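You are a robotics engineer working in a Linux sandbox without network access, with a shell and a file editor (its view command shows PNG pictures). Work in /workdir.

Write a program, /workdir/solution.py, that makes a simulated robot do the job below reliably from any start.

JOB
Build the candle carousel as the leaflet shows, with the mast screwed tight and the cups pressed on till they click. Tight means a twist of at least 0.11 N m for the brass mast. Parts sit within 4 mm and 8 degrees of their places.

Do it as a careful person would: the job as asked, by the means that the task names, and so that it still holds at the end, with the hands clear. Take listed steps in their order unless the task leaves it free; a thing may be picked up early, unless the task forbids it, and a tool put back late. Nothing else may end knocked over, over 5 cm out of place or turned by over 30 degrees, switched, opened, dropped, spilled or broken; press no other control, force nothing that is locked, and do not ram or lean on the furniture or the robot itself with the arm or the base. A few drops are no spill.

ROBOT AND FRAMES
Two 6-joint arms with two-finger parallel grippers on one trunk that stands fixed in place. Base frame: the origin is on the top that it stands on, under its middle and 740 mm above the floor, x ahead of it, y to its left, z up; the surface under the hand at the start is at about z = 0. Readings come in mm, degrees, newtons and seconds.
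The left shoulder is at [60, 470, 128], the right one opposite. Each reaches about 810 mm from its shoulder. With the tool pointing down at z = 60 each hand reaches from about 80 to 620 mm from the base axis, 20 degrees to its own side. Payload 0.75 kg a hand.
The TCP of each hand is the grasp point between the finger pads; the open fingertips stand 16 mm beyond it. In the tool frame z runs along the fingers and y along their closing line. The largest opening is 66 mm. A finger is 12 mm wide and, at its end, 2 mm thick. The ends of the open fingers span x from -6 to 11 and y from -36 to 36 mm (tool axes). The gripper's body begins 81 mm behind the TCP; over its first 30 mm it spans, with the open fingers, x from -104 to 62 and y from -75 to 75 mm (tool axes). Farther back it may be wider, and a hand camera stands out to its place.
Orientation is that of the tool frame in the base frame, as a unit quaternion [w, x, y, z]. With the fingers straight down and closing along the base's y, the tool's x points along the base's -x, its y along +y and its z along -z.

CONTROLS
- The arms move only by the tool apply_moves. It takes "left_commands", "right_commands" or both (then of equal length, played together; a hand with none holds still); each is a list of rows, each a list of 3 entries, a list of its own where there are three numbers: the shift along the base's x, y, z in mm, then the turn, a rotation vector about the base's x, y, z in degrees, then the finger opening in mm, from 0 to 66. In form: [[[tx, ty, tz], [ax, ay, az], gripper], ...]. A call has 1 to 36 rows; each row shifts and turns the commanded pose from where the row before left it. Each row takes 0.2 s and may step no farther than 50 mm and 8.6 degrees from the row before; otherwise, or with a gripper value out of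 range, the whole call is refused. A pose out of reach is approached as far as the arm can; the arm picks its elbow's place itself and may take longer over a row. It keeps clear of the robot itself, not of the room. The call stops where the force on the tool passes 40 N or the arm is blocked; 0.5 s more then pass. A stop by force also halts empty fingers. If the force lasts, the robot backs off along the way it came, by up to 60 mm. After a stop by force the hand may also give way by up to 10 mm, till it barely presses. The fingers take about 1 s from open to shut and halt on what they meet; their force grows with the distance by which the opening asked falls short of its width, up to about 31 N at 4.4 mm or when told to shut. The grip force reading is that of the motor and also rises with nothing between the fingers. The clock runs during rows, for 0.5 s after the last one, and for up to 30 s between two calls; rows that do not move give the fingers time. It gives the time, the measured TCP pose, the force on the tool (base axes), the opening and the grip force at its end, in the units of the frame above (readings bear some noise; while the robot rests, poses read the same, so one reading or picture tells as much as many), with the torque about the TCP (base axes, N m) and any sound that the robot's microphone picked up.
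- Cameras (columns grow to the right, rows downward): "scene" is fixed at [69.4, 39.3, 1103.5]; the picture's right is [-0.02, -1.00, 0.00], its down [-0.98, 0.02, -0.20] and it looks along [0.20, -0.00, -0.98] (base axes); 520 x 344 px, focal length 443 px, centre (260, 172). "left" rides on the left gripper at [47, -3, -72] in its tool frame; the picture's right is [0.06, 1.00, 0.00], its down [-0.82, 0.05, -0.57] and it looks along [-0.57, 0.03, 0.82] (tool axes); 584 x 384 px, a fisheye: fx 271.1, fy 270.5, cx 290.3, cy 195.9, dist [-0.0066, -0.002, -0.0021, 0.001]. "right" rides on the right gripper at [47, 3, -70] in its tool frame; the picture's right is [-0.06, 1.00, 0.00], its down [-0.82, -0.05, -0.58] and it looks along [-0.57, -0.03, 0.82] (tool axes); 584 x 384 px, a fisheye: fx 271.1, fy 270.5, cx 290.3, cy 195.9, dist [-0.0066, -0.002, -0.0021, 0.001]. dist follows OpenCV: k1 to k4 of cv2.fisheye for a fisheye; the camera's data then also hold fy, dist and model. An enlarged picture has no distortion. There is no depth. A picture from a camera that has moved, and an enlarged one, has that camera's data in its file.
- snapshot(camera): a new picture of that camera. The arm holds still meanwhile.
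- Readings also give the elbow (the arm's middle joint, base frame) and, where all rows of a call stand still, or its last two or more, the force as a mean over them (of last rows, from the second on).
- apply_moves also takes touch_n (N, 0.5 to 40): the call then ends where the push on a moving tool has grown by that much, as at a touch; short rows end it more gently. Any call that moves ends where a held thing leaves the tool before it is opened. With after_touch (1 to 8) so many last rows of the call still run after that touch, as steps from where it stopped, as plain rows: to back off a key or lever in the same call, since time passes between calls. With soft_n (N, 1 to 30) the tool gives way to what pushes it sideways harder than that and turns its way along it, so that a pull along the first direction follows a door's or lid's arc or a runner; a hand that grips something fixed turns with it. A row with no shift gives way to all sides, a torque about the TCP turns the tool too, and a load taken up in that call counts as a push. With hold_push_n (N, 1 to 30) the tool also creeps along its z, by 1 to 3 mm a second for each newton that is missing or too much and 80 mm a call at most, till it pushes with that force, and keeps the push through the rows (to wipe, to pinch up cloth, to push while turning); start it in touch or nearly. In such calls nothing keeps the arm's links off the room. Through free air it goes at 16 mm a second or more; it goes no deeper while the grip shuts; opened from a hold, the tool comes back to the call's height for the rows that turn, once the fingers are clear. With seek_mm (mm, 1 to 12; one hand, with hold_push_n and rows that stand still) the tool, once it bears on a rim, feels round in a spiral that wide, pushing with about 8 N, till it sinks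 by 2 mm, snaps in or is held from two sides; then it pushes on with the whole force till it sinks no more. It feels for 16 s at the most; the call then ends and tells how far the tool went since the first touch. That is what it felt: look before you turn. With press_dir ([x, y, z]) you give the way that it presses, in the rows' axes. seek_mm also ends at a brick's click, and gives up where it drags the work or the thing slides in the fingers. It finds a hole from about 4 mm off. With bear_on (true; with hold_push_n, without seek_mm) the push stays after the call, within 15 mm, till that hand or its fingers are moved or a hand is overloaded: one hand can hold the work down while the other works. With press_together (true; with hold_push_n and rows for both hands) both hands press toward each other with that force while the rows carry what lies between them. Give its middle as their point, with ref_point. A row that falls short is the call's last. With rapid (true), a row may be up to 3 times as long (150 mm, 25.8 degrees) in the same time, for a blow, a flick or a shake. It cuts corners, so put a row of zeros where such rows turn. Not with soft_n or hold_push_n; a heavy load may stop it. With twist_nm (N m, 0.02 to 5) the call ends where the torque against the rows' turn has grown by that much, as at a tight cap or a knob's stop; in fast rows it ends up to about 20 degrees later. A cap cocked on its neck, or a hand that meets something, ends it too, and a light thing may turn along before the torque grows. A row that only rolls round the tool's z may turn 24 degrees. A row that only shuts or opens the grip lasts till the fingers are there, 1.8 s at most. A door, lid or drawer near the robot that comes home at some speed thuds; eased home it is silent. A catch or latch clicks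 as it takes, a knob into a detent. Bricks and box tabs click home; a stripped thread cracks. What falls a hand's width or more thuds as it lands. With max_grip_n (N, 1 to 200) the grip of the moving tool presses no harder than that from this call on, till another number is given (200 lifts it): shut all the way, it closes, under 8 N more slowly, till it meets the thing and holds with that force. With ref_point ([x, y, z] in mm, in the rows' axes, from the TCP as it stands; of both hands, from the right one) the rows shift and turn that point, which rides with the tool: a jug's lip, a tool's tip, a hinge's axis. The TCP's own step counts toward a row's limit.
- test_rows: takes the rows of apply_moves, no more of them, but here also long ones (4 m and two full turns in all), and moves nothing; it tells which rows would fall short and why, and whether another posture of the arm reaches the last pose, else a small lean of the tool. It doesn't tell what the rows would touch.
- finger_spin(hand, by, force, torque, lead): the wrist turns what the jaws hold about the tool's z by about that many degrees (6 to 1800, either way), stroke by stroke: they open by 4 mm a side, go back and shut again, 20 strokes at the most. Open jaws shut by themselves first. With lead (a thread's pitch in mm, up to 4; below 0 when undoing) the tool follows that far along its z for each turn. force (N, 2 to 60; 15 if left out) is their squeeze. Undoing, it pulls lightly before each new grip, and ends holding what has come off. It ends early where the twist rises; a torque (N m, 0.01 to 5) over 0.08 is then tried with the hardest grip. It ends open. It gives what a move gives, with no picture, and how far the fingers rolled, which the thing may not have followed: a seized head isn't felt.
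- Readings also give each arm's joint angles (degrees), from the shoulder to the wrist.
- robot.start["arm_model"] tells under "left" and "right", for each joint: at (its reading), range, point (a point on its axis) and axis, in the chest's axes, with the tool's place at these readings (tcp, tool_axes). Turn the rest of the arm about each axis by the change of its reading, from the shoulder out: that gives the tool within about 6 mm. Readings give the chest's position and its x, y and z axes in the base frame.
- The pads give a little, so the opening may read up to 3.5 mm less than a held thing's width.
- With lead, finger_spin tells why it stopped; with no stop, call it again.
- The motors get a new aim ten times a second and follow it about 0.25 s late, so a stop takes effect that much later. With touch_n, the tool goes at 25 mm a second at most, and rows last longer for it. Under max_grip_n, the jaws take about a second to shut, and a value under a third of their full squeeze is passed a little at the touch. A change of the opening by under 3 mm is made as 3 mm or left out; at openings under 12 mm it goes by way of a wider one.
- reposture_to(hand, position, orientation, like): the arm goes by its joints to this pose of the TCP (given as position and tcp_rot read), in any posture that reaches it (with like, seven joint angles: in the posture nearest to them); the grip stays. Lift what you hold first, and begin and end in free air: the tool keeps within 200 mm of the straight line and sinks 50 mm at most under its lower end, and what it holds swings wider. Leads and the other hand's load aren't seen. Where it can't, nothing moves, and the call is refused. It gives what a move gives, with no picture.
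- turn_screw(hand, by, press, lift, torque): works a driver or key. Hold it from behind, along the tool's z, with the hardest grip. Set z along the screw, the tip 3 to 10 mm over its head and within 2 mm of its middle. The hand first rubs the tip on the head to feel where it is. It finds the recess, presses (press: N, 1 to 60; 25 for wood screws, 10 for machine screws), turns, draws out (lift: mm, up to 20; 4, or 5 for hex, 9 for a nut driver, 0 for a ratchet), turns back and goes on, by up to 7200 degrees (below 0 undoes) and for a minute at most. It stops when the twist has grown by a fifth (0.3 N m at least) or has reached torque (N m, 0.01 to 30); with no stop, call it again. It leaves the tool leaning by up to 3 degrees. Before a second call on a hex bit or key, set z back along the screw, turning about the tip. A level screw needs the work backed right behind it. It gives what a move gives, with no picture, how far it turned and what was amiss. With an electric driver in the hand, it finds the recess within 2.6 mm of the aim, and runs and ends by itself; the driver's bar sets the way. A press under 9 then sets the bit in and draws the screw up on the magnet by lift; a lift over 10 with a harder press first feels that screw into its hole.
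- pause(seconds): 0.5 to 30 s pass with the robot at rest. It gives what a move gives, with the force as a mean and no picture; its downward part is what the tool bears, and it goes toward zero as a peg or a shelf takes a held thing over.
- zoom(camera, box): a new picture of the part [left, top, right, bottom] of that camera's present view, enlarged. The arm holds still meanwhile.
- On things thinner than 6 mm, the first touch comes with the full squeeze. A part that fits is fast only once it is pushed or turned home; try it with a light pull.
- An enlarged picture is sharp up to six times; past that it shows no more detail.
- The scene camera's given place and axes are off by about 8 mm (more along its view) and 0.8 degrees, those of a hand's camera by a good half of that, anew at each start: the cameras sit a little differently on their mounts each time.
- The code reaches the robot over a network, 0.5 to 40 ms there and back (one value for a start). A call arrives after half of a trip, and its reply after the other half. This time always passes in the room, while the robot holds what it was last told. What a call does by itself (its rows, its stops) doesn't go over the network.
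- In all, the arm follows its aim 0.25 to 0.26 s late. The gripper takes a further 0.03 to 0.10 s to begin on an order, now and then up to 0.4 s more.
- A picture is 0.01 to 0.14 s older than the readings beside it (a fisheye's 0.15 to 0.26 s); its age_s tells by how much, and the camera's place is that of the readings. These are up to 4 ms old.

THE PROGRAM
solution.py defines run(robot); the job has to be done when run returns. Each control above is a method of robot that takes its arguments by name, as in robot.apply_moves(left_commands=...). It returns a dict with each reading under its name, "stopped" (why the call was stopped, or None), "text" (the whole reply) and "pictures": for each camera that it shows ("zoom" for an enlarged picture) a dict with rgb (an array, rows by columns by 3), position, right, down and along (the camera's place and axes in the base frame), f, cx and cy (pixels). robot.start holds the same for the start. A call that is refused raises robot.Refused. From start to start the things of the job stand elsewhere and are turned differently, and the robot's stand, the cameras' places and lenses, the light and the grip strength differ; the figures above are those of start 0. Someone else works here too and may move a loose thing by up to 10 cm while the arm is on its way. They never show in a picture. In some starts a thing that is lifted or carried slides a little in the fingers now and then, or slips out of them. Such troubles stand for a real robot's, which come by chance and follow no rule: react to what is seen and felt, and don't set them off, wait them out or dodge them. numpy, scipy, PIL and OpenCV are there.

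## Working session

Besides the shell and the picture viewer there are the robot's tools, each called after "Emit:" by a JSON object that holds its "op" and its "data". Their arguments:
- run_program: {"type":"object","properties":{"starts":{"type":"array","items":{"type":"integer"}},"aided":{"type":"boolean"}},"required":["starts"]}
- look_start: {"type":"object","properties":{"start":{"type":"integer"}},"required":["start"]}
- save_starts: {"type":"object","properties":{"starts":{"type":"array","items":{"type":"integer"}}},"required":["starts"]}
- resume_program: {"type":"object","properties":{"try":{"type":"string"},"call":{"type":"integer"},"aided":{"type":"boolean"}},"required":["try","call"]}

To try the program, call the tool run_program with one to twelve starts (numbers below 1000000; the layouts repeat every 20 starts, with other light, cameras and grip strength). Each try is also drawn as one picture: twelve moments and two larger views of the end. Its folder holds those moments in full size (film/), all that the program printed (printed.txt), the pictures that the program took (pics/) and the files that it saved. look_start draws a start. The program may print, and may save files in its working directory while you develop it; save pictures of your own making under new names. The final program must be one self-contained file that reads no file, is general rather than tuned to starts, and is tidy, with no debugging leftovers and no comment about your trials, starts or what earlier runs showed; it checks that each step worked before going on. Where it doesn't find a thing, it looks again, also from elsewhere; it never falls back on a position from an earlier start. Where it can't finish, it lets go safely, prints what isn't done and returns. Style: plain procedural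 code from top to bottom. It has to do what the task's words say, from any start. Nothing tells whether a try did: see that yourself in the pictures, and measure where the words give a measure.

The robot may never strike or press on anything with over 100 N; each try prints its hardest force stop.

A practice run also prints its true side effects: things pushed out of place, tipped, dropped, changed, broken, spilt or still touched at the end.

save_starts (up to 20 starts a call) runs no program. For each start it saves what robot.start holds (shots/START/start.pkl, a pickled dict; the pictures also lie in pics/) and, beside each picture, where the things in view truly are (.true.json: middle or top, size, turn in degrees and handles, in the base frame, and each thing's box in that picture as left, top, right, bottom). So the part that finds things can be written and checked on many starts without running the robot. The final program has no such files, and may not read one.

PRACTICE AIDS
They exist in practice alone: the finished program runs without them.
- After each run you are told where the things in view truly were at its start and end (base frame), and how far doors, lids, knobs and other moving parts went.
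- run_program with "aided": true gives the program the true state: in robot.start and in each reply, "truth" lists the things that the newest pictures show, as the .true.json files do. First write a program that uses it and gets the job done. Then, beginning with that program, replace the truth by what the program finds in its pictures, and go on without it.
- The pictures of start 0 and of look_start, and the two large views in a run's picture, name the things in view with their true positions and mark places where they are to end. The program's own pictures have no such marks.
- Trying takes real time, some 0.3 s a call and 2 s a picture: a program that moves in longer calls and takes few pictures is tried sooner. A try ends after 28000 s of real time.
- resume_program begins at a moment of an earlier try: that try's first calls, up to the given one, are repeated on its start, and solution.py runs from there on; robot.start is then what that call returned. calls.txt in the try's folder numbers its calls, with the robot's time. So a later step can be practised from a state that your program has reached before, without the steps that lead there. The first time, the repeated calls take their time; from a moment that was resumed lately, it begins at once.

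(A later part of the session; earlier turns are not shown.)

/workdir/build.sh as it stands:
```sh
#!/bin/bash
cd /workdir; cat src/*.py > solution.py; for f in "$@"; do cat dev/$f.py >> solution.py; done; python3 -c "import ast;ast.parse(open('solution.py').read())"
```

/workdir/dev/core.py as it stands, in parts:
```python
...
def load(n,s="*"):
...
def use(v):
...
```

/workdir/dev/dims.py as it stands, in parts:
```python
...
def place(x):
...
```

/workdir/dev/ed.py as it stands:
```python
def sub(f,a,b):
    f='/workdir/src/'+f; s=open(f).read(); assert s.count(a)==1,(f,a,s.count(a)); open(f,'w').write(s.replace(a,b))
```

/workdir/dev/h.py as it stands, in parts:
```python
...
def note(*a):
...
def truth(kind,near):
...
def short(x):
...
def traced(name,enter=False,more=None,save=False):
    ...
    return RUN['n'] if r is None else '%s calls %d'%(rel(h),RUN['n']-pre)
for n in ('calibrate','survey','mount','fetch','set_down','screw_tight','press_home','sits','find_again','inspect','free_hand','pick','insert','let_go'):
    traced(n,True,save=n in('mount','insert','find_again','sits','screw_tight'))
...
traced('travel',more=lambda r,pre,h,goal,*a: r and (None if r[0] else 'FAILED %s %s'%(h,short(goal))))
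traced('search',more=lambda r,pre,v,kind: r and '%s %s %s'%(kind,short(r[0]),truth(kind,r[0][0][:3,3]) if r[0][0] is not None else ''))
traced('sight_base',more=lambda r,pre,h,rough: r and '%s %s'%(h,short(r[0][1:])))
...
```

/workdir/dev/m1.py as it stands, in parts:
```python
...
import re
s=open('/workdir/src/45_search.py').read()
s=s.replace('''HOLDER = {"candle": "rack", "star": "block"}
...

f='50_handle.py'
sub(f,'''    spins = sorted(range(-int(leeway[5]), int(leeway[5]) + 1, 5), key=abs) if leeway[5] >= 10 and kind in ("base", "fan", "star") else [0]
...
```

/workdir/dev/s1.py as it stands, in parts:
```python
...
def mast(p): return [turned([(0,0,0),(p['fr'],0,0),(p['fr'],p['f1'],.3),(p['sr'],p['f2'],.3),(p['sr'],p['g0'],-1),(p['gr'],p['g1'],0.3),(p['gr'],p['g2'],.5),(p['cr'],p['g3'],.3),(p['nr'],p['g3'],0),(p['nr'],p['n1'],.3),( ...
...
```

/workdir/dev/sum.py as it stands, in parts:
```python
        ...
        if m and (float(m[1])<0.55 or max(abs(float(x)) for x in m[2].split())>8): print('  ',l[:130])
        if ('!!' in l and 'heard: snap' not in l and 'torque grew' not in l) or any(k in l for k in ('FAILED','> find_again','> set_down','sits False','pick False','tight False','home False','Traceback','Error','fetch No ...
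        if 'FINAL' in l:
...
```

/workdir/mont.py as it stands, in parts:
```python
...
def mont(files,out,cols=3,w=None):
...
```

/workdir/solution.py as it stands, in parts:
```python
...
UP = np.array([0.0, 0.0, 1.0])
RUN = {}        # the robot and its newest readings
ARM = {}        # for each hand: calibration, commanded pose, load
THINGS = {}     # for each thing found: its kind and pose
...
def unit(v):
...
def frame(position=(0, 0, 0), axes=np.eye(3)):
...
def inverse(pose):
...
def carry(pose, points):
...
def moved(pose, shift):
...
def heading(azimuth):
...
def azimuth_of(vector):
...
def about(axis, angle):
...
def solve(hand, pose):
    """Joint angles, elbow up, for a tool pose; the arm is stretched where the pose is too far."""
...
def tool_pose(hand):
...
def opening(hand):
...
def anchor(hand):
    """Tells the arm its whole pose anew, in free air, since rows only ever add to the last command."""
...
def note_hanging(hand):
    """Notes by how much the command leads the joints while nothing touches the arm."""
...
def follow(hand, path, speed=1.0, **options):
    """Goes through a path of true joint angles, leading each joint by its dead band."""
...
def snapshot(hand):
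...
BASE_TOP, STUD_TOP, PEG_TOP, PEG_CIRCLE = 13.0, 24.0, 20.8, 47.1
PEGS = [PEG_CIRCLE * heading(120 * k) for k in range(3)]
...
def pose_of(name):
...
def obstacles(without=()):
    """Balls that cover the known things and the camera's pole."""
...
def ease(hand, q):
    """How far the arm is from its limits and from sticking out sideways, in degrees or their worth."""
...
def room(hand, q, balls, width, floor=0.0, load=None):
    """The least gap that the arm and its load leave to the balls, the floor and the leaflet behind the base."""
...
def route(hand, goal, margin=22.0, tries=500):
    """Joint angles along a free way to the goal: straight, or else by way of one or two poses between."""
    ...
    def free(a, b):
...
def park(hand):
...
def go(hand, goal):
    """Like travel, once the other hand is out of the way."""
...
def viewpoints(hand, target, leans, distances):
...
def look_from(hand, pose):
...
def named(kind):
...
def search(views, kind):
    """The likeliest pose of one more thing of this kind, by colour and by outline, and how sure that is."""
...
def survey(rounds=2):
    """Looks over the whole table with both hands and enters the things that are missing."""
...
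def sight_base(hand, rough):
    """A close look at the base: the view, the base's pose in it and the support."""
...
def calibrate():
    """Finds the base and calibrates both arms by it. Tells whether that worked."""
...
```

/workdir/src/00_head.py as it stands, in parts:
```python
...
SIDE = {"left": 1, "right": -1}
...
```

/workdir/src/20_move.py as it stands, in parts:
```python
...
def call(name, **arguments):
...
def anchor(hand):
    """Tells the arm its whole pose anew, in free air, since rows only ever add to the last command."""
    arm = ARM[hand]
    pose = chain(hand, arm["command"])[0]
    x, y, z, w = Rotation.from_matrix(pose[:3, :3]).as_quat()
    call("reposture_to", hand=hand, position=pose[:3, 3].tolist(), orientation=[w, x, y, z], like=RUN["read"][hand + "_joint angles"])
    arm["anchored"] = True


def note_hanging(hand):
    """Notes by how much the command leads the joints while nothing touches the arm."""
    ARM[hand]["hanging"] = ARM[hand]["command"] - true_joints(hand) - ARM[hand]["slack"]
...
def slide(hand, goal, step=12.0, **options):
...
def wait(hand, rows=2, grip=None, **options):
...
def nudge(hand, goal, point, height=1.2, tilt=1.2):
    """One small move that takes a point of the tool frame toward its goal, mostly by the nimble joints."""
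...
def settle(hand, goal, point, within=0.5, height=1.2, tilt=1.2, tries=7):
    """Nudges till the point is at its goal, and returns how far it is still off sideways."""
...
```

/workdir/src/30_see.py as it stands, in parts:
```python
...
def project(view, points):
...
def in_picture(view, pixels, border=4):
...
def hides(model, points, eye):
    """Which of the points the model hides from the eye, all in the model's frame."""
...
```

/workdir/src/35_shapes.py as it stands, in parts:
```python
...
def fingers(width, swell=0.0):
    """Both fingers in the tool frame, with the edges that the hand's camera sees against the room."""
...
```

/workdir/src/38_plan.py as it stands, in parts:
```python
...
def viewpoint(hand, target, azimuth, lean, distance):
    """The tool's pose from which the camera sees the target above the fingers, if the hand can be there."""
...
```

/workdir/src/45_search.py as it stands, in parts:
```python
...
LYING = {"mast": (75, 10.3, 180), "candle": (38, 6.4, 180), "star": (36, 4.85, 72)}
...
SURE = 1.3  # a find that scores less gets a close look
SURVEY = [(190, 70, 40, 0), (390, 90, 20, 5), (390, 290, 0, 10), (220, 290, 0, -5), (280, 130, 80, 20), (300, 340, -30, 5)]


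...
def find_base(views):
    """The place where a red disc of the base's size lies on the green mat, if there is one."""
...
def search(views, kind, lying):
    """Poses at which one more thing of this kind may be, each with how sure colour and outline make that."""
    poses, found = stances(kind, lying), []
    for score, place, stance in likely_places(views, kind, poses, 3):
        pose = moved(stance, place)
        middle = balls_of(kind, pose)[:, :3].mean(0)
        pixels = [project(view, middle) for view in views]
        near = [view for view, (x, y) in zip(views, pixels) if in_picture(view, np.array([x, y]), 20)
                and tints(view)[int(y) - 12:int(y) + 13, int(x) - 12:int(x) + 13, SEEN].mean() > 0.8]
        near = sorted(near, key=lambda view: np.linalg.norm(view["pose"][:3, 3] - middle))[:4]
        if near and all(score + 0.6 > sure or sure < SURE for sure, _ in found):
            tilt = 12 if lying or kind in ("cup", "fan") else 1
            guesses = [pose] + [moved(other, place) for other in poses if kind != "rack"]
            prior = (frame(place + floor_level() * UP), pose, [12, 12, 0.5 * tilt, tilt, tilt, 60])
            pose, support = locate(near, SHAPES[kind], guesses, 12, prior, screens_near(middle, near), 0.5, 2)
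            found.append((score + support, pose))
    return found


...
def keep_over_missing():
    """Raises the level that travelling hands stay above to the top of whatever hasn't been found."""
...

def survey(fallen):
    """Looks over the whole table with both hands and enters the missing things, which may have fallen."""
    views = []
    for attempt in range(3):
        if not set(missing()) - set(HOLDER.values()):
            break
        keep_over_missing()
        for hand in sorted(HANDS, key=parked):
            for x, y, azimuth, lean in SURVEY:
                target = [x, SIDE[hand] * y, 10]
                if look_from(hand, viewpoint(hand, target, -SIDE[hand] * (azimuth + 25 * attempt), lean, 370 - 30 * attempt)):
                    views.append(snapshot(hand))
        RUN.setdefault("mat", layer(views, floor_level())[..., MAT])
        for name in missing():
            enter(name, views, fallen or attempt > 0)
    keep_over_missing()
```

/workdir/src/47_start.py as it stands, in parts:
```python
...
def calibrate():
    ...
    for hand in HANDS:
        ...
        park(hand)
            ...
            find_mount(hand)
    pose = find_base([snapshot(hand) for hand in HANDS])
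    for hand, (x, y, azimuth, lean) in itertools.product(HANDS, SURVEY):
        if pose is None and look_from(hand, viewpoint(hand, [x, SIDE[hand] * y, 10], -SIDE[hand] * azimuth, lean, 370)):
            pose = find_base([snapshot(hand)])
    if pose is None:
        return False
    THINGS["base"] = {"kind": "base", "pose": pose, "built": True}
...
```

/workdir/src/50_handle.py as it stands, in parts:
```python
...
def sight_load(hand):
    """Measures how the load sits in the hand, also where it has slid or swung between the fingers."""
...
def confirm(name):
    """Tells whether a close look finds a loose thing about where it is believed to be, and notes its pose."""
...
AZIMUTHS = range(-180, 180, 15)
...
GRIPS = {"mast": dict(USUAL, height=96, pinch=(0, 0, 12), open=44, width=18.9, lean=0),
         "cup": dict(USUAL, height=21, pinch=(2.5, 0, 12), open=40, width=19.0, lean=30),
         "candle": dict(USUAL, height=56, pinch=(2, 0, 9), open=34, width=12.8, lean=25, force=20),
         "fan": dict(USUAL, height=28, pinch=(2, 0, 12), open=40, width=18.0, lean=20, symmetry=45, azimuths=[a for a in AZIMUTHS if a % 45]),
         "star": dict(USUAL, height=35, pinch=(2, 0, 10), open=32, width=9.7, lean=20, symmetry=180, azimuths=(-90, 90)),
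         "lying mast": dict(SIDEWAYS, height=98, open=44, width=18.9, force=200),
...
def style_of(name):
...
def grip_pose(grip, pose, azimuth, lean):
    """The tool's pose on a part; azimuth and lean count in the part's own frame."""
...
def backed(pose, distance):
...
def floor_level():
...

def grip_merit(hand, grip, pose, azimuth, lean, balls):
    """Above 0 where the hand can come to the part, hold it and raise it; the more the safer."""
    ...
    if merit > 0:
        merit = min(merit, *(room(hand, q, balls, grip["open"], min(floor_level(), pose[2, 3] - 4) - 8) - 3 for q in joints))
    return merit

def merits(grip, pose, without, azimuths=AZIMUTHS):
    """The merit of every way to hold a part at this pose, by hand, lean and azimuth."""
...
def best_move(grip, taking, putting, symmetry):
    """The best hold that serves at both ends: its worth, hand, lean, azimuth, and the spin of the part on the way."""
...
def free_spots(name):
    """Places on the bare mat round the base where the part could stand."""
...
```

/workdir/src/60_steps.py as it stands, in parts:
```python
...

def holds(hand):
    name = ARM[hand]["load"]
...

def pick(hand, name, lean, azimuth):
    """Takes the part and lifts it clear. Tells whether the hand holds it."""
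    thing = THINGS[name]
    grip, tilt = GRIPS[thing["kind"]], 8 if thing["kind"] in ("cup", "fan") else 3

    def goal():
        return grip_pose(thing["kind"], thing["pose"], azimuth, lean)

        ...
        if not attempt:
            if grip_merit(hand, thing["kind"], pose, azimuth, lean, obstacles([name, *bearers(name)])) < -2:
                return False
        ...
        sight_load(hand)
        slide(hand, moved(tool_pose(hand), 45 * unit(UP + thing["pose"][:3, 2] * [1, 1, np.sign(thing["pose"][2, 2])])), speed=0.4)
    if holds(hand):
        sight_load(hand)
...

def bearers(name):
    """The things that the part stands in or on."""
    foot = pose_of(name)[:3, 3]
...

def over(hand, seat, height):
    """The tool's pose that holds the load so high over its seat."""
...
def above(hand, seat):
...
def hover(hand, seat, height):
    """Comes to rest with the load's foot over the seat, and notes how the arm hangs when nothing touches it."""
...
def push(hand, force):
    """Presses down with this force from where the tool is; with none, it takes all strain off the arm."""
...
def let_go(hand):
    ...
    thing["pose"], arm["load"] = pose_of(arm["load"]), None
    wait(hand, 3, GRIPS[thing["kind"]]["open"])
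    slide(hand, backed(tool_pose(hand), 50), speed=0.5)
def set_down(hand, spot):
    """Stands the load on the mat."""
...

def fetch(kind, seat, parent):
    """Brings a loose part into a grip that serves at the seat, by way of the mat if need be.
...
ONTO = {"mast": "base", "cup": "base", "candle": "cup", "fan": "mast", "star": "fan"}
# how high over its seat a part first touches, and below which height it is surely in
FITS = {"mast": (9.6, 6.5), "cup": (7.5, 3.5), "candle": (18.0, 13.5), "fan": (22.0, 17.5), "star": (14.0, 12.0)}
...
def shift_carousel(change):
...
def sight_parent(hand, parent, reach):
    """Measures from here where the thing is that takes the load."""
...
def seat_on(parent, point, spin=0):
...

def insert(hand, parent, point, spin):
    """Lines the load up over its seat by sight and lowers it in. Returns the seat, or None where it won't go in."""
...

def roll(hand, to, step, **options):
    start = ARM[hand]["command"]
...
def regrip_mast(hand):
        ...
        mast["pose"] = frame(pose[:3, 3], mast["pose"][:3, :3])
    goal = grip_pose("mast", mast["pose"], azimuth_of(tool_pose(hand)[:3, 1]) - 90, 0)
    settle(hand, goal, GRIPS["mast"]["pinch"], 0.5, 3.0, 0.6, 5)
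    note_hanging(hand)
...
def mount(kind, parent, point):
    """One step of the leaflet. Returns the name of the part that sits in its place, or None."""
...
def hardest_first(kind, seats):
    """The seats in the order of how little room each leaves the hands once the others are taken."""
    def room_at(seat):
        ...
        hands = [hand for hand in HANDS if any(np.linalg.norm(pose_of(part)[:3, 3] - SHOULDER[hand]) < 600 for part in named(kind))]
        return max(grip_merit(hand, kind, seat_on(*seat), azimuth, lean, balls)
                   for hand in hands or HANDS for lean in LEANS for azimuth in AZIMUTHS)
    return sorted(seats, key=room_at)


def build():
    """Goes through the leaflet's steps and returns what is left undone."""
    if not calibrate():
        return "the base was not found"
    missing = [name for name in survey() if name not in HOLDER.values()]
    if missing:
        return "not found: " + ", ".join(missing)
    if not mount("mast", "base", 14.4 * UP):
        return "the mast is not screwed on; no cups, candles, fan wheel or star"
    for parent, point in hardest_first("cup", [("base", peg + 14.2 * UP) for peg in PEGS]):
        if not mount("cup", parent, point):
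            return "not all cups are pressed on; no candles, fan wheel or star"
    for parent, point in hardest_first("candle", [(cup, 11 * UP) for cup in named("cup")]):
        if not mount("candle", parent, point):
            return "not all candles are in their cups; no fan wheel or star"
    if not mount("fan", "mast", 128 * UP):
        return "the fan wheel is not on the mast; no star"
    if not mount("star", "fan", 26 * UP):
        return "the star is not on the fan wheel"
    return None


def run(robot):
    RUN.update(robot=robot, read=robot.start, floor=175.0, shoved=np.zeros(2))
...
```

```bash
cd /workdir/dev; cat > m2.py <<'EOF'
from ed import sub
f='50_handle.py'
sub(f,'''        merit = min(merit, *(room(hand, q, balls, grip["open"], min(floor_level(), pose[2, 3] - 4) - 8) - 3 for q in joints))
''','''        floor = floor_level() - 8 if pose[2, 2] > 0.6 else pose[2, 3] - 15
        merit = min(merit, *(room(hand, q, balls, grip["open"], floor) - 3 for q in joints))
''')
f='60_steps.py'
s=open('/workdir/src/'+f).read()
a=s.index('def holds(hand):'); b=s.index('def pick(')
s=s[:a]+'''# what each kind of part goes onto, and how high over that thing's foot its own foot then is
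ONTO = {"mast": ("base", 14.4), "cup": ("base", 14.2), "candle": ("cup", 11.0), "fan": ("mast", 128.0), "star": ("fan", 26.0)}


def bearers(name):
    """The things of the carousel that the part is in, on or over."""
    foot = pose_of(name)[:3, 3]
    return [other for other in named(ONTO[THINGS[name]["kind"]][0]) if THINGS[other]["built"]
            and np.linalg.norm((pose_of(other)[:3, 3] - foot)[:2]) < (70 if other == "base" else 12)]


def holds(hand):
    name = ARM[hand]["load"]
    return bool(name) and -4 < opening(hand) - THINGS[name]["grip"]["width"] < 2.5


def find_again(name):
    """Looks for a part that isn't where it was: first close by, then all over the table."""
    THINGS[name]["built"] = False
    if not confirm(name):
        del THINGS[name]
        survey(True)


def free_hand(hand):
    """Stands the load on the mat or, where it has slipped out, looks for it. Tells whether the hand is free."""
    name = ARM[hand]["load"]
    if holds(hand):
        thing, balls = THINGS[name], obstacles([name])
        options = []
        for spot, spin in itertools.product(free_spots(name), AZIMUTHS):
            q = solve(hand, spot @ frame(axes=about(2, spin)) @ inverse(thing["in hand"]))
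            worth = min(ease(hand, q), room(hand, q, balls, thing["grip"]["open"], floor_level() - 8))
            options += [(worth, spot @ frame(axes=about(2, spin)))] * int(worth > 0)
        for _, spot in sorted(options, key=lambda option: -option[0])[:12:4]:
            if holds(hand):
                set_down(hand, spot)
    if ARM[hand]["load"] and not holds(hand):
        thing, pose = THINGS[name], pose_of(name)
        rest = max([floor_level()] + [pose_of(other)[2, 3] + ONTO[thing["kind"]][1] for other in bearers(name)])
        thing["pose"], ARM[hand]["load"] = frame([*pose[:2, 3], rest], about(2, azimuth_of(pose[:3, 1]) - 90)), None
        wait(hand, 3, thing["grip"]["open"])
        slide(hand, backed(tool_pose(hand), 40))
        find_again(name)
    return not ARM[hand]["load"]


'''+s[b:]
a=s.index('def bearers(name):\n    """The things that the part stands'); b=s.index('def over(')
s=s[:a]+s[b:]
a=s.index('def fetch('); b=s.index('# how high over its seat')
s=s[:a]+'''def next_move(names, seat, parent):
    """The best move for one of these loose parts: as best_move, then the part, and a spot on the mat if it has to go by one."""
    kind = THINGS[names[0]]["kind"]
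    grips = {name: GRIPS[style_of(name)] for name in names}
    styles = {kind, *map(style_of, names)}
    taking = {name: merits(grip, pose_of(name), [name, *bearers(name)], grip["azimuths"]) for name, grip in grips.items()}
    putting = {style: merits(GRIPS[style], seat, [names[0], parent]) for style in styles}
    if kind == "mast":
        for style in styles:
            putting[style][:, np.array(GRIPS[style]["leans"]) != 0] = -99
    plan = max((*best_move(grip, taking[name], putting[style_of(name)], grip["symmetry"]), name, None) for name, grip in grips.items())
    best = plan[0] + 2
    for spot in free_spots(names[0]) if plan[0] < 4 and kind != "star" else []:
        there = {style: merits(GRIPS[style], spot, names[:1]) for style in styles}
        onward = best_move(GRIPS[kind], there[kind], putting[kind], AZIMUTHS.step)[0]
        first = max((*best_move(grip, taking[name], there[style_of(name)], AZIMUTHS.step), name) for name, grip in grips.items())
        if min(first[0], onward) + 0.1 * onward > best:
            best, plan = min(first[0], onward) + 0.1 * onward, (*first, spot)
    return plan


def loose(kind):
    return [name for name in named(kind) if not THINGS[name]["built"]]


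def fetch(kind, seat, parent):
    """Brings a loose part into a grip that serves at the seat, by way of the mat if need be.

    Returns the hand and the spin that the part gets at the seat, or None.
    """
    for _ in range(8):
        if not loose(kind):
            return None
        worth, hand, lean, azimuth, spin, name, spot = next_move(loose(kind), seat, parent)
        if worth < -4:
            return None
        if pick(hand, name, lean, azimuth):
            if spot is None:
                return hand, spin
            set_down(hand, spot @ frame(axes=about(2, spin)))
        if not free_hand(hand):
            return None
    return None


# ---------------------------------------------------------------- putting together

'''+s[b:]
open('/workdir/src/'+f,'w').write(s)
sub(f,'''    grip, tilt = GRIPS[thing["kind"]], 8 if thing["kind"] in ("cup", "fan") else 3
''','''    grip = thing["grip"] = GRIPS[style_of(name)]
    tilt = 3 if style_of(name) in ("mast", "candle", "star") else 8
''')
sub(f,'grip_pose(thing["kind"], thing["pose"], azimuth, lean)','grip_pose(grip, thing["pose"], azimuth, lean)')
sub(f,'grip_merit(hand, thing["kind"], pose, azimuth','grip_merit(hand, grip, pose, azimuth')
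sub(f,'''wait(hand, 3, GRIPS[thing["kind"]]["open"])''','''wait(hand, 3, thing["grip"]["open"])''')
sub(f,'''grip_pose("mast", mast["pose"]''','''grip_pose(mast["grip"], mast["pose"]''')
sub(f,'''settle(hand, goal, GRIPS["mast"]["pinch"]''','''settle(hand, goal, mast["grip"]["pinch"]''')
sub(f,'''        return max(grip_merit(hand, kind, seat_on(*seat), azimuth, lean, balls)
                   for hand in hands or HANDS for lean in LEANS for azimuth in AZIMUTHS)''','''        return max(grip_merit(hand, GRIPS[kind], seat_on(*seat), azimuth, lean, balls)
                   for hand in hands or HANDS for lean in GRIPS[kind]["leans"] for azimuth in AZIMUTHS)''')
sub(f,'''        slide(hand, moved(tool_pose(hand), 45 * unit(UP + thing["pose"][:3, 2] * [1, 1, np.sign(thing["pose"][2, 2])])), speed=0.4)
''','''        slide(hand, moved(tool_pose(hand), 45 * unit(UP + thing["pose"][:3, 2] * thing["pose"][2, 2])), speed=0.4)
''')
s=open('/workdir/src/'+f).read()
a=s.index('def insert('); b=s.index('def roll(')
s=s[:a]+'''def find_carousel(hand):
    """Looks with this empty hand whether the base has been moved, and if so notes its new place."""
    was = THINGS["base"]["pose"]
    for tool in viewpoints(hand, carry(was, BASE_TOP * UP), (15, 30), (345,))[::6]:
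        if look_from(hand, tool):
            _, pose, support = sight_base(hand, True)
            if support > 0.6:
                spin = (azimuth_of(pose[:3, 0]) - azimuth_of(was[:3, 0]) + 60) % 120 - 60
                if np.linalg.norm(pose[:2, 3] - was[:2, 3]) > 8:
                    shift_carousel(frame(pose[:3, 3], about(2, azimuth_of(was[:3, 0]) + spin)) @ inverse(was))
                return


def insert(hand, parent, point, spin):
    """Lines the load up over its seat by sight and lowers it in. Returns the seat, or None where it won't go in."""
    thing = THINGS[ARM[hand]["load"]]
    touch, inside = FITS[thing["kind"]]
    for again in (True, False):
        if not go(hand, over(hand, seat_on(parent, point, spin), touch + 28)):
            return None
        wait(hand, 1)
        if not holds(hand):
            return None
        sight_load(hand)
        if sight_parent(hand, parent, 12):
            break
        if again:
            find_carousel(HANDS[hand == "left"])
    drift = np.zeros(3)
    for attempt in range(8):
        slide(hand, over(hand, seat_on(parent, point, spin), touch + 10), speed=0.4)
        wait(hand, 1)
        if not holds(hand):
            return None
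        sight_load(hand)
        sight_parent(hand, parent, 4)
        seat = seat_on(parent, point, spin)
        aim = moved(seat, (2.5 if parent == "mast" else 0.9) * (attempt > 2) * heading(140 * attempt) - drift)
        hover(hand, aim, touch + 2)
        deeper = over(hand, aim, inside - 3.5)
        slide(hand, deeper, step=3, speed=0.15)
        for _ in range(2):
            if above(hand, seat) > inside:
                nudge(hand, deeper, thing["in hand"][:3, 3])
        if above(hand, seat) <= inside and holds(hand):
            sight_load(hand)
            if above(hand, seat) <= inside + 1:
                return seat
        if not holds(hand):
            return None
        drift = 0.7 * drift + 0.4 * np.clip(pose_of(ARM[hand]["load"])[:3, 3] - seat[:3, 3], -2.5, 2.5) * [1, 1, 0]
        push(hand, 0)
    slide(hand, over(hand, seat, touch + 28), speed=0.4)
    return None


'''+s[b:]
a=s.index('def build():')
s=s[:a]+'''def build():
    """Goes through the leaflet's steps and returns what is left undone."""
    if not calibrate():
        return "the base was not found, so nothing is built"
    survey(False)
    for done, kind in enumerate(ONTO):
        onto, height = ONTO[kind]
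        points = [at + height * UP for at in (PEGS if kind == "cup" else [np.zeros(3)])]
        for parent, point in hardest_first(kind, list(itertools.product(named(onto), points))):
            if not mount(kind, parent, point):
                return "%s; not begun: %s" % (FAILURES[kind], ", ".join(list(ONTO)[done + 1:]) or "nothing")
    return None


def run(robot):
    RUN.update(robot=robot, read=robot.start, shoved=np.zeros(2))
    keep_over_missing()
    undone = build()
    for hand in HANDS:
        free_hand(hand)
        park(hand)
    print("Not done: " + undone if undone else "The carousel is built.")
'''
s=s.replace('''def build():''','''FAILURES = {"mast": "the mast is not screwed tight", "cup": "not all cups are pressed on", "candle": "not all candles are in their cups",
            "fan": "the fan wheel is not on the mast", "star": "the star is not on the fan wheel"}


def build():''')
open('/workdir/src/'+f,'w').write(s)
sub(f,'''    return sorted(seats, key=room_at)''','''    return sorted(seats, key=room_at) if len(seats) > 1 and named(kind) else seats''')
sub('20_move.py','''    call("reposture_to", hand=hand, position=pose[:3, 3].tolist(), orientation=[w, x, y, z], like=RUN["read"][hand + "_joint angles"])
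    arm["anchored"] = True
''','''    try:
        call("reposture_to", hand=hand, position=pose[:3, 3].tolist(), orientation=[w, x, y, z], like=RUN["read"][hand + "_joint angles"])
        arm["anchored"] = True
    except RUN["robot"].Refused:
        arm["anchored"] = False
''')
EOF
python3 m2.py; cd ..; ./build.sh h; grep -n "putting together" solution.py; cat > dev/s4.py <<'EOF'
from core import *
import time
L=load(34,15); V=[v for v in L if v['tag']=='after']; print(len(V))
THINGS.update({k:dict(t) for k,t in V[0]['things'].items()}); print(list(THINGS))
for h in HANDS: ARM[h]={'load':None}
T={}
for v in V:
    for t in v['truth'] or []: T[(t['name'],tuple(t['centre']))]=t
for t in T.values(): print(t['name'],t['centre'],t['tilt'],t['yaw'])
V=[use(v) for v in V]
for kind in ('fan','mast','star','candle','cup'):
    for lying in (False,True):
        if lying and kind not in LYING: continue
        t0=time.time()
        for sure,p in search(V,kind,lying): print(kind,lying,'%.2f'%sure,carry(p,LYING.get(kind,[0])[0]*UP),p[:3,2],p[:3,0],'%.1fs'%(time.time()-t0))
mont([np.ascontiguousarray(v['image'][:,:,::-1]).astype(np.uint8) for v in V],'../view/a.png',4,440)
EOF
cd dev; python3 s4.py
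```

```text
1387:# ---------------------------------------------------------------- putting together
5
['base', 'rack', 'block', 'fan', 'star']
chime candle [364.0, -127.0, 73.0] 0 -89.0
chime candle [298.0, -39.0, 61.0] 0 -72.0
chime candle [333.0, -182.0, 15.0] 90 -161.0
brass fan wheel [341.0, 90.0, 34.0] 8 -48.0
red star [159.0, 113.0, 14.0] 90 -13.0
brass mast [187.0, 75.0, 20.0] 91 14.0
brass candle cup [273.0, 202.0, 24.0] 0 133.0
brass candle cup [309.0, -200.0, 24.0] 0 -41.0
brass candle cup [115.0, -13.0, 15.0] 0 -7.0
red iron base [305.0, 10.0, 21.0] 0 -90.0
green work board [395.0, 10.0, 18.0] 0 -90.0
leaflet [549.0, 10.0, 142.0] 0 -90.0
fan False 0.46 [359.01  49.95  14.91] [-0.23  0.08  0.97] [0.96 0.16 0.21] 6.2s
fan False 0.45 [379.65  89.04   3.3 ] [-0.04 -0.15  0.99] [0.83 0.55 0.11] 6.2s
fan False 0.42 [379.36  72.38  11.6 ] [-0.21  0.05  0.98] [0.96 0.2  0.2 ] 6.2s
mast False 0.72 [ 296.4  -178.38   84.25] [0.   0.02 1.  ] [ 1.    0.03 -0.  ] 5.5s
mast False 0.64 [269.9  199.18  84.16] [0.   0.01 1.  ] [ 1.    0.03 -0.  ] 5.5s
mast False 0.78 [154.96 135.11  84.18] [-0.    0.01  1.  ] [1.   0.03 0.  ] 5.5s
mast True 1.05 [183.78 108.02  22.61] [-0.11  0.99  0.01] [ 0.16  0.03 -0.99] 2.6s
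mast True 1.12 [185.73  74.74  19.32] [ 0.08 -1.   -0.02] [ 0.14  0.03 -0.99] 2.6s
mast True 1.02 [181.87 118.66  15.46] [-0.09  0.99 -0.07] [ 0.24 -0.05 -0.97] 2.6s
star False 0.74 [448.54 -20.25  49.18] [-0. -0.  1.] [-0.04  1.    0.  ] 4.0s
star False 0.71 [153.64 105.94  49.08] [-0.  0.  1.] [ 0.11  0.99 -0.  ] 4.0s
star False 0.73 [445.53 -43.72  49.29] [ 0. -0.  1.] [0.4  0.92 0.  ] 4.0s
star True 1.07 [154.19 105.89  14.48] [0.75 0.66 0.03] [ 0.08 -0.05 -1.  ] 2.7s
star True 0.56 [373.74  13.23   7.8 ] [ 0.99 -0.13  0.  ] [-0.01 -0.09 -1.  ] 2.7s
star True 0.72 [165.34 131.82  14.09] [ 0.02 -0.99  0.12] [-0.15 -0.12 -0.98] 2.7s
candle False 1.58 [ 363.47 -125.55   53.26] [-0.   -0.01  1.  ] [ 1.   -0.01  0.  ] 0.7s
candle True 1.48 [ 333.36 -181.07   17.  ] [ 0.34 -0.94 -0.06] [-0.02  0.06 -1.  ] 0.6s
cup False 1.49 [268.19 202.11  10.74] [-0.01  0.09  1.  ] [1.   0.01 0.01] 1.0s
```

```bash
cd /workdir/dev; python3 - <<'EOF'
from ed import sub
sub('45_search.py','''        if near and all(score + 0.6 > sure or sure < SURE for sure, _ in found):
''','''        if near:
''')
EOF
tail -12 ../runs/034_start15/log.txt | cut -c1-200; python3 - <<'EOF'
import pickle,glob
for d in sorted(glob.glob('/workdir/runs/034_start*')):
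    L=pickle.load(open(d+'/log.pkl','rb')); V=[v for v in L if v['tag']=='survey']; V=[v for v in V if v['n']<V[0]['n']+40]
    print(d[-8:],[v['hand'][0] for v in V],[v['hand'][0] for v in L if v['tag']=='after'])
EOF
```

```text
 272   > pick (left cup 2 60 -120)
 275       sight #71 cup 2 0.80 d[-0.3 -1.2  0.7] tilt 0.6 at [359.7 156.6  10.3]  [362, 154, 24] y-133 t0 z9
 280       sight #72 cup 2 0.82 d[0.3 0.1 0.2] tilt 0.6 at [360.  156.7  10.5]  [362, 154, 24] y-133 t0 z9
 283       sight_load #73 0.81 d[-0.1  0.3  0.3] turn 0.1 tilt 0.6 open 18.0  [362, 154, 24] y-133 t0 z9
 285       sight_load #74 0.82 d[-0.  -0.1 -0. ] turn 0.1 tilt 0.3 open 18.0  [361, 154, 67] y-134 t0 z52
 285   < pick True
 285 < fetch (left 90)
 287 !! apply_moves ['heard: thud']
 290 EXP drop cup 2 [328.5 112.7 137.9] [([273.0, 202.0, 24.0], 0), ([309.0, -200.0, 24.0], 0), ([115.0, -13.0, 15.0], 0)]
 290 EXP dropped all
 307 FINAL candle [177, -202] t0 z73 | candle [111, -114] t0 z61 | candle [146, -257] t90 z15 | wheel [154, 15] t8 z34 | star [-28, 38] t90 z14 y-13 | mast [187.0, 75.0, 20.0] t91 z20 | cup [86, 127] 
 307 end: real 524 clock 450.8
4_start0 ['r', 'r', 'r', 'l', 'l'] []
4_start1 ['r', 'r', 'l', 'l', 'l'] []
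_start12 ['r', 'r', 'l', 'l', 'l', 'l', 'l', 'l', 'r', 'r', 'r', 'r'] []
_start15 ['r', 'r', 'l', 'l', 'l'] ['l', 'l', 'l', 'r', 'r']
_start16 ['r', 'r', 'l', 'l'] []
_start17 ['r', 'r', 'l', 'l'] []
_start18 ['r', 'r', 'l', 'l', 'l'] []
_start19 ['r', 'r', 'r', 'l', 'l'] []
4_start3 ['r', 'r', 'l', 'l'] []
4_start7 ['r', 'r', 'l', 'l'] []
```

View /workdir/view/a.png

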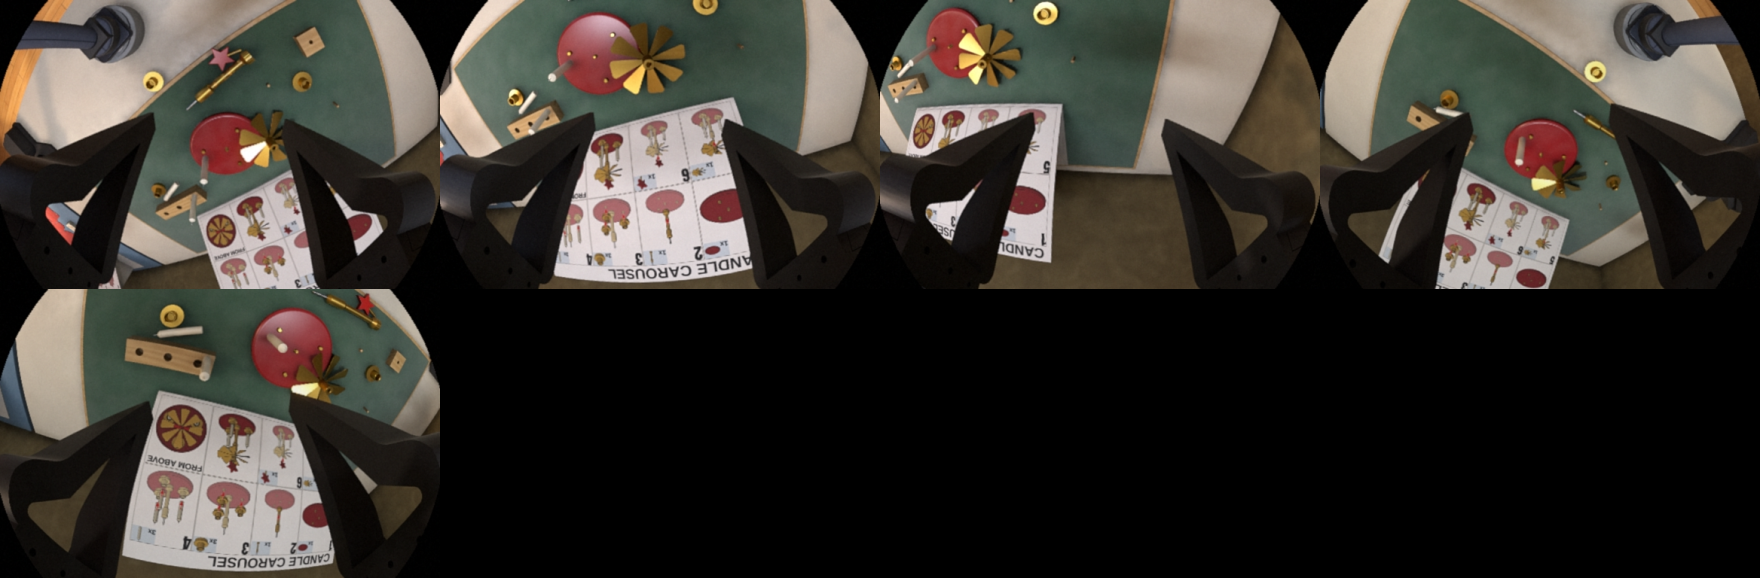

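```bash
cd /workdir/dev; cat > s5.py <<'EOF'
from core import *
a,t,r=pickle.loads(sorted(pickle.load(open('/workdir/runs/034_start15/states.pkl','rb')).items())[0][1]); ARM.update(a); THINGS['base']=t['base']; RUN.update(r); RUN['floor']=175
G=np.stack(np.meshgrid(np.arange(100,501,50),np.arange(-450,451,50),indexing='ij'),-1).reshape(-1,2); P=np.c_[G,np.full(len(G),30)]
def cover(hand,tool):
    v=dict(ARM[hand]['lens'],pose=tool@ARM[hand]['mount'])
    px=project(v,P); ok=in_picture(v,px,20)&~hides(fingers(66,3),carry(inverse(tool),P),ARM[hand]['mount'][:3,3])&(unit(P-v['pose'][:3,3])[:,2]<-0.65)
    return ok
tot=0
for h in HANDS:
    for x,y,az,l in SURVEY:
        p=viewpoint(h,[x,SIDE[h]*y,10],-SIDE[h]*az,l,370)
        if p is not None: tot=tot+cover(h,p)
print(tot.reshape(9,-1))
for D in (370,340):
  tot=0
  for h in HANDS:
    for x,y in itertools.product((190,360),(40,180,320)):
        ps=viewpoints(h,[x,SIDE[h]*y,10],(-10,0,15),(D,))
        if not ps: print('none',h,x,y); continue
        p=max(ps,key=lambda p:cover(h,p).sum()*0+ease(h,solve(h,p))); tot=tot+cover(h,p)
        if h=='left': print(x,y,len(ps),p[:3,3],p[:3,2],solve(h,p))
  print(tot.reshape(9,-1))
EOF
python3 s5.py
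```

```text
[[0 0 0 0 0 0 1 2 2 2 2 1 1 0 0 0 0 0 0]
 [0 0 0 0 0 2 2 1 1 2 1 1 2 2 0 0 0 0 0]
 [0 0 0 1 1 2 2 2 3 2 3 3 2 2 1 1 0 0 0]
 [0 1 1 1 1 2 3 3 4 5 5 3 3 3 1 1 1 2 1]
 [1 1 1 1 2 3 3 4 5 5 5 5 5 4 3 2 2 2 2]
 [1 2 2 2 2 2 3 4 4 5 5 4 3 3 3 3 3 3 2]
 [1 1 2 2 1 1 1 2 3 5 4 3 2 2 3 3 3 2 2]
 [1 1 1 2 1 0 1 1 2 4 4 1 1 2 2 3 2 2 1]
 [0 1 1 1 0 0 1 1 2 2 2 2 1 1 1 2 2 2 0]]
190 40 24 [256.62 149.29 266.05] [-0.13 -0.22 -0.97] [-51.11  -0.77  84.94 -13.97  90.3   68.13]
190 180 33 [289.98 259.91 266.05] [-0.2  -0.17 -0.97] [-33.25  -6.89  91.88 -14.54  99.13 104.95]
190 320 8 [256.62 429.29 266.05] [-0.13 -0.22 -0.97] [  1.06 -25.59 108.94 -13.22 104.15 118.66]
360 40 9 [340.78 166.54 266.05] [ 0.04 -0.25 -0.97] [-42.89   2.48  80.99  -9.03  84.53  37.03]
360 180 35 [385.22 305.48 266.05] [-0.04 -0.25 -0.97] [-18.76  -1.05  85.28 -14.85  93.32  80.05]
360 320 40 [368.33 319.79 296.13] [ 0.16  0.06 -0.98] [-30.45  -6.45  84.86   7.73  95.13 130.67]
[[2 3 4 4 4 4 4 4 3 4 3 4 4 4 5 4 4 2 2]
 [2 2 4 4 4 5 4 5 6 4 5 5 3 5 4 4 4 2 2]
 [1 1 4 4 4 4 4 5 4 4 4 5 3 4 4 4 4 1 1]
 [0 1 2 4 4 4 6 5 3 3 3 5 4 4 4 4 2 1 0]
 [1 2 2 3 4 3 3 5 6 5 5 5 3 3 4 3 2 2 1]
 [1 1 2 3 3 4 3 6 6 6 6 5 3 4 3 3 2 1 1]
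 [1 1 2 3 3 3 4 6 7 7 7 7 4 3 3 3 2 1 1]
 [0 1 2 3 3 4 3 4 8 8 8 4 3 4 3 3 2 1 0]
 [0 0 1 3 3 3 3 3 7 4 7 3 3 3 3 3 1 0 0]]
190 40 34 [248.67 135.52 240.6 ] [-0.13 -0.22 -0.97] [-53.47   0.1   88.78 -13.78  85.18  66.98]
190 180 39 [277.8 249.7 240.6] [-0.2  -0.17 -0.97] [-36.    -7.9   97.82 -14.57  93.66 103.52]
190 320 8 [277.8 389.7 240.6] [-0.2  -0.17 -0.97] [-10.35 -18.5  108.07 -11.67  99.93 128.59]
360 40 13 [276.12 114.37 240.6 ] [ 0.2  -0.17 -0.97] [-61.3    1.45  87.13   5.53  77.45 -21.84]
360 180 42 [382.46 289.83 240.6 ] [-0.04 -0.25 -0.97] [-21.3   -0.8   89.85 -14.71  88.01  78.84]
360 320 43 [343.54 430.89 240.6 ] [ 0.04 -0.25 -0.97] [  2.47 -16.03 105.86 -14.88  88.22  82.68]
[[2 1 3 4 3 3 3 5 4 2 2 2 2 2 3 4 4 3 2]
 [2 2 3 4 4 5 3 4 5 3 3 2 2 4 4 4 4 3 2]
 [2 1 2 4 4 4 4 5 5 4 3 3 2 3 4 4 3 2 1]
 [1 2 2 3 4 3 2 5 4 3 3 4 1 3 3 3 2 2 0]
 [1 1 2 3 3 4 4 4 5 5 4 4 4 4 3 3 2 1 0]
 [1 1 1 3 3 2 4 5 6 6 6 4 4 4 4 3 1 1 0]
 [1 1 1 2 3 2 4 4 6 6 6 3 4 4 4 3 2 1 1]
 [1 0 1 1 3 2 3 3 6 4 6 3 3 3 4 2 2 1 1]
 [0 0 1 1 2 2 2 1 2 2 2 0 2 2 2 1 1 1 1]]
```

```bash
cd /workdir/dev; python3 - <<'EOF'
from ed import sub
f='45_search.py'
sub(f,'''SURVEY = [(190, 70, 40, 0), (390, 90, 20, 5), (390, 290, 0, 10), (220, 290, 0, -5), (280, 130, 80, 20), (300, 340, -30, 5)]
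''','''SURVEY = [(360, 40), (190, 40), (190, 180), (190, 320), (360, 320), (360, 180)]
''')
sub(f,'''def survey(fallen):''','''def overviews(attempt):
    """Yields views of the whole table from both hands, from other sides with each attempt."""
    for hand, (x, y) in itertools.product(sorted(HANDS, key=parked), SURVEY):
        poses = viewpoints(hand, [x, SIDE[hand] * y, 10], (-10, 0, 15), [370 - 25 * attempt])
        poses.sort(key=lambda pose: -ease(hand, solve(hand, pose)))
        if poses and look_from(hand, poses[5 * attempt % len(poses)]):
            yield snapshot(hand)


def survey(fallen):''')
sub(f,'''        for hand in sorted(HANDS, key=parked):
            for x, y, azimuth, lean in SURVEY:
                target = [x, SIDE[hand] * y, 10]
                if look_from(hand, viewpoint(hand, target, -SIDE[hand] * (azimuth + 25 * attempt), lean, 370 - 30 * attempt)):
                    views.append(snapshot(hand))
''','''        views += overviews(attempt)
''')
sub('47_start.py','''    pose = find_base([snapshot(hand) for hand in HANDS])
    for hand, (x, y, azimuth, lean) in itertools.product(HANDS, SURVEY):
        if pose is None and look_from(hand, viewpoint(hand, [x, SIDE[hand] * y, 10], -SIDE[hand] * azimuth, lean, 370)):
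            pose = find_base([snapshot(hand)])
    if pose is None:
''','''    pose = find_base([snapshot(hand) for hand in HANDS])
    if pose is None:
        pose = find_base(list(overviews(0)))
    if pose is None:
''')
s=open('h.py').read()
s=s.replace("""traced('search',more=lambda r,pre,v,kind: r and '%s %s %s'%(kind,short(r[0]),truth(kind,r[0][0][:3,3]) if r[0][0] is not None else ''))""",
"""traced('search',more=lambda r,pre,v,kind,ly: r and '%s %s %s %s'%(kind,ly,' '.join('%.2f@%s'%(s,p[:3,3].round()) for s,p in r[0]),truth(kind,max(r[0],key=lambda x:x[0])[1][:3,3]) if r[0] else ''))""")
s=s.replace("'insert','let_go'):","'insert','let_go','confirm','find_carousel'):")
open('h.py','w').write(s)
open('e10.py','w').write('''

# ---- dev: open the hand once on the way, to practise the recovery
_travel2=travel
def travel(hand,goal,speed=1.0):
    name=ARM[hand]['load']
    if 'rs' not in RUN:
        RUN['rs']=np.random.default_rng(int(abs(RUN['robot'].start['pictures']['scene']['position'][0])*10))
        RUN['todo']={'mast':RUN['rs'].uniform()<0.6,'candle':1,'star':1,'cup':RUN['rs'].uniform()<0.3,'fan':RUN['rs'].uniform()<0.4}
    if name and RUN['todo'][THINGS[name]['kind']] and (THINGS[name]['kind'] not in('cup','candle') or len(loose(THINGS[name]['kind']))==1 or RUN['rs'].uniform()<0.4):
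        RUN['todo'][THINGS[name]['kind']]=0
        if not ARM[hand]['anchored']: anchor(hand)
        note_hanging(hand); path=route(hand,goal)
        if path:
            k=max(1,int(RUN['rs'].uniform(0.1,0.7)*len(path)))
            follow(hand,path[:k]); p=pose_of(name)
            follow(hand,path[k:k+2] or path[-1:],0.5,grip=THINGS[name]['grip']['open']); wait(hand,8); wait(hand,5,0)
            T=RUN['robot'].snapshot(camera='scene').get('truth') or []
            note('EXP drop',name,p[:3,3],[(t['centre'],t['tilt']) for t in T if {'candle':'chime'}.get(THINGS[name]['kind'],THINGS[name]['kind']) in t['name']])
            return False
    return _travel2(hand,goal,speed)
''')
s=open('sum.py').read()
s=s.replace("'fetch None')","'fetch None','EXP','> find_carousel','confirm False')")
open('sum.py','w').write(s)
EOF
cd ..; ./build.sh h e10; python3 -m pyflakes solution.py 2>&1 | head
```

```text
python3.13: No module named pyflakes
```

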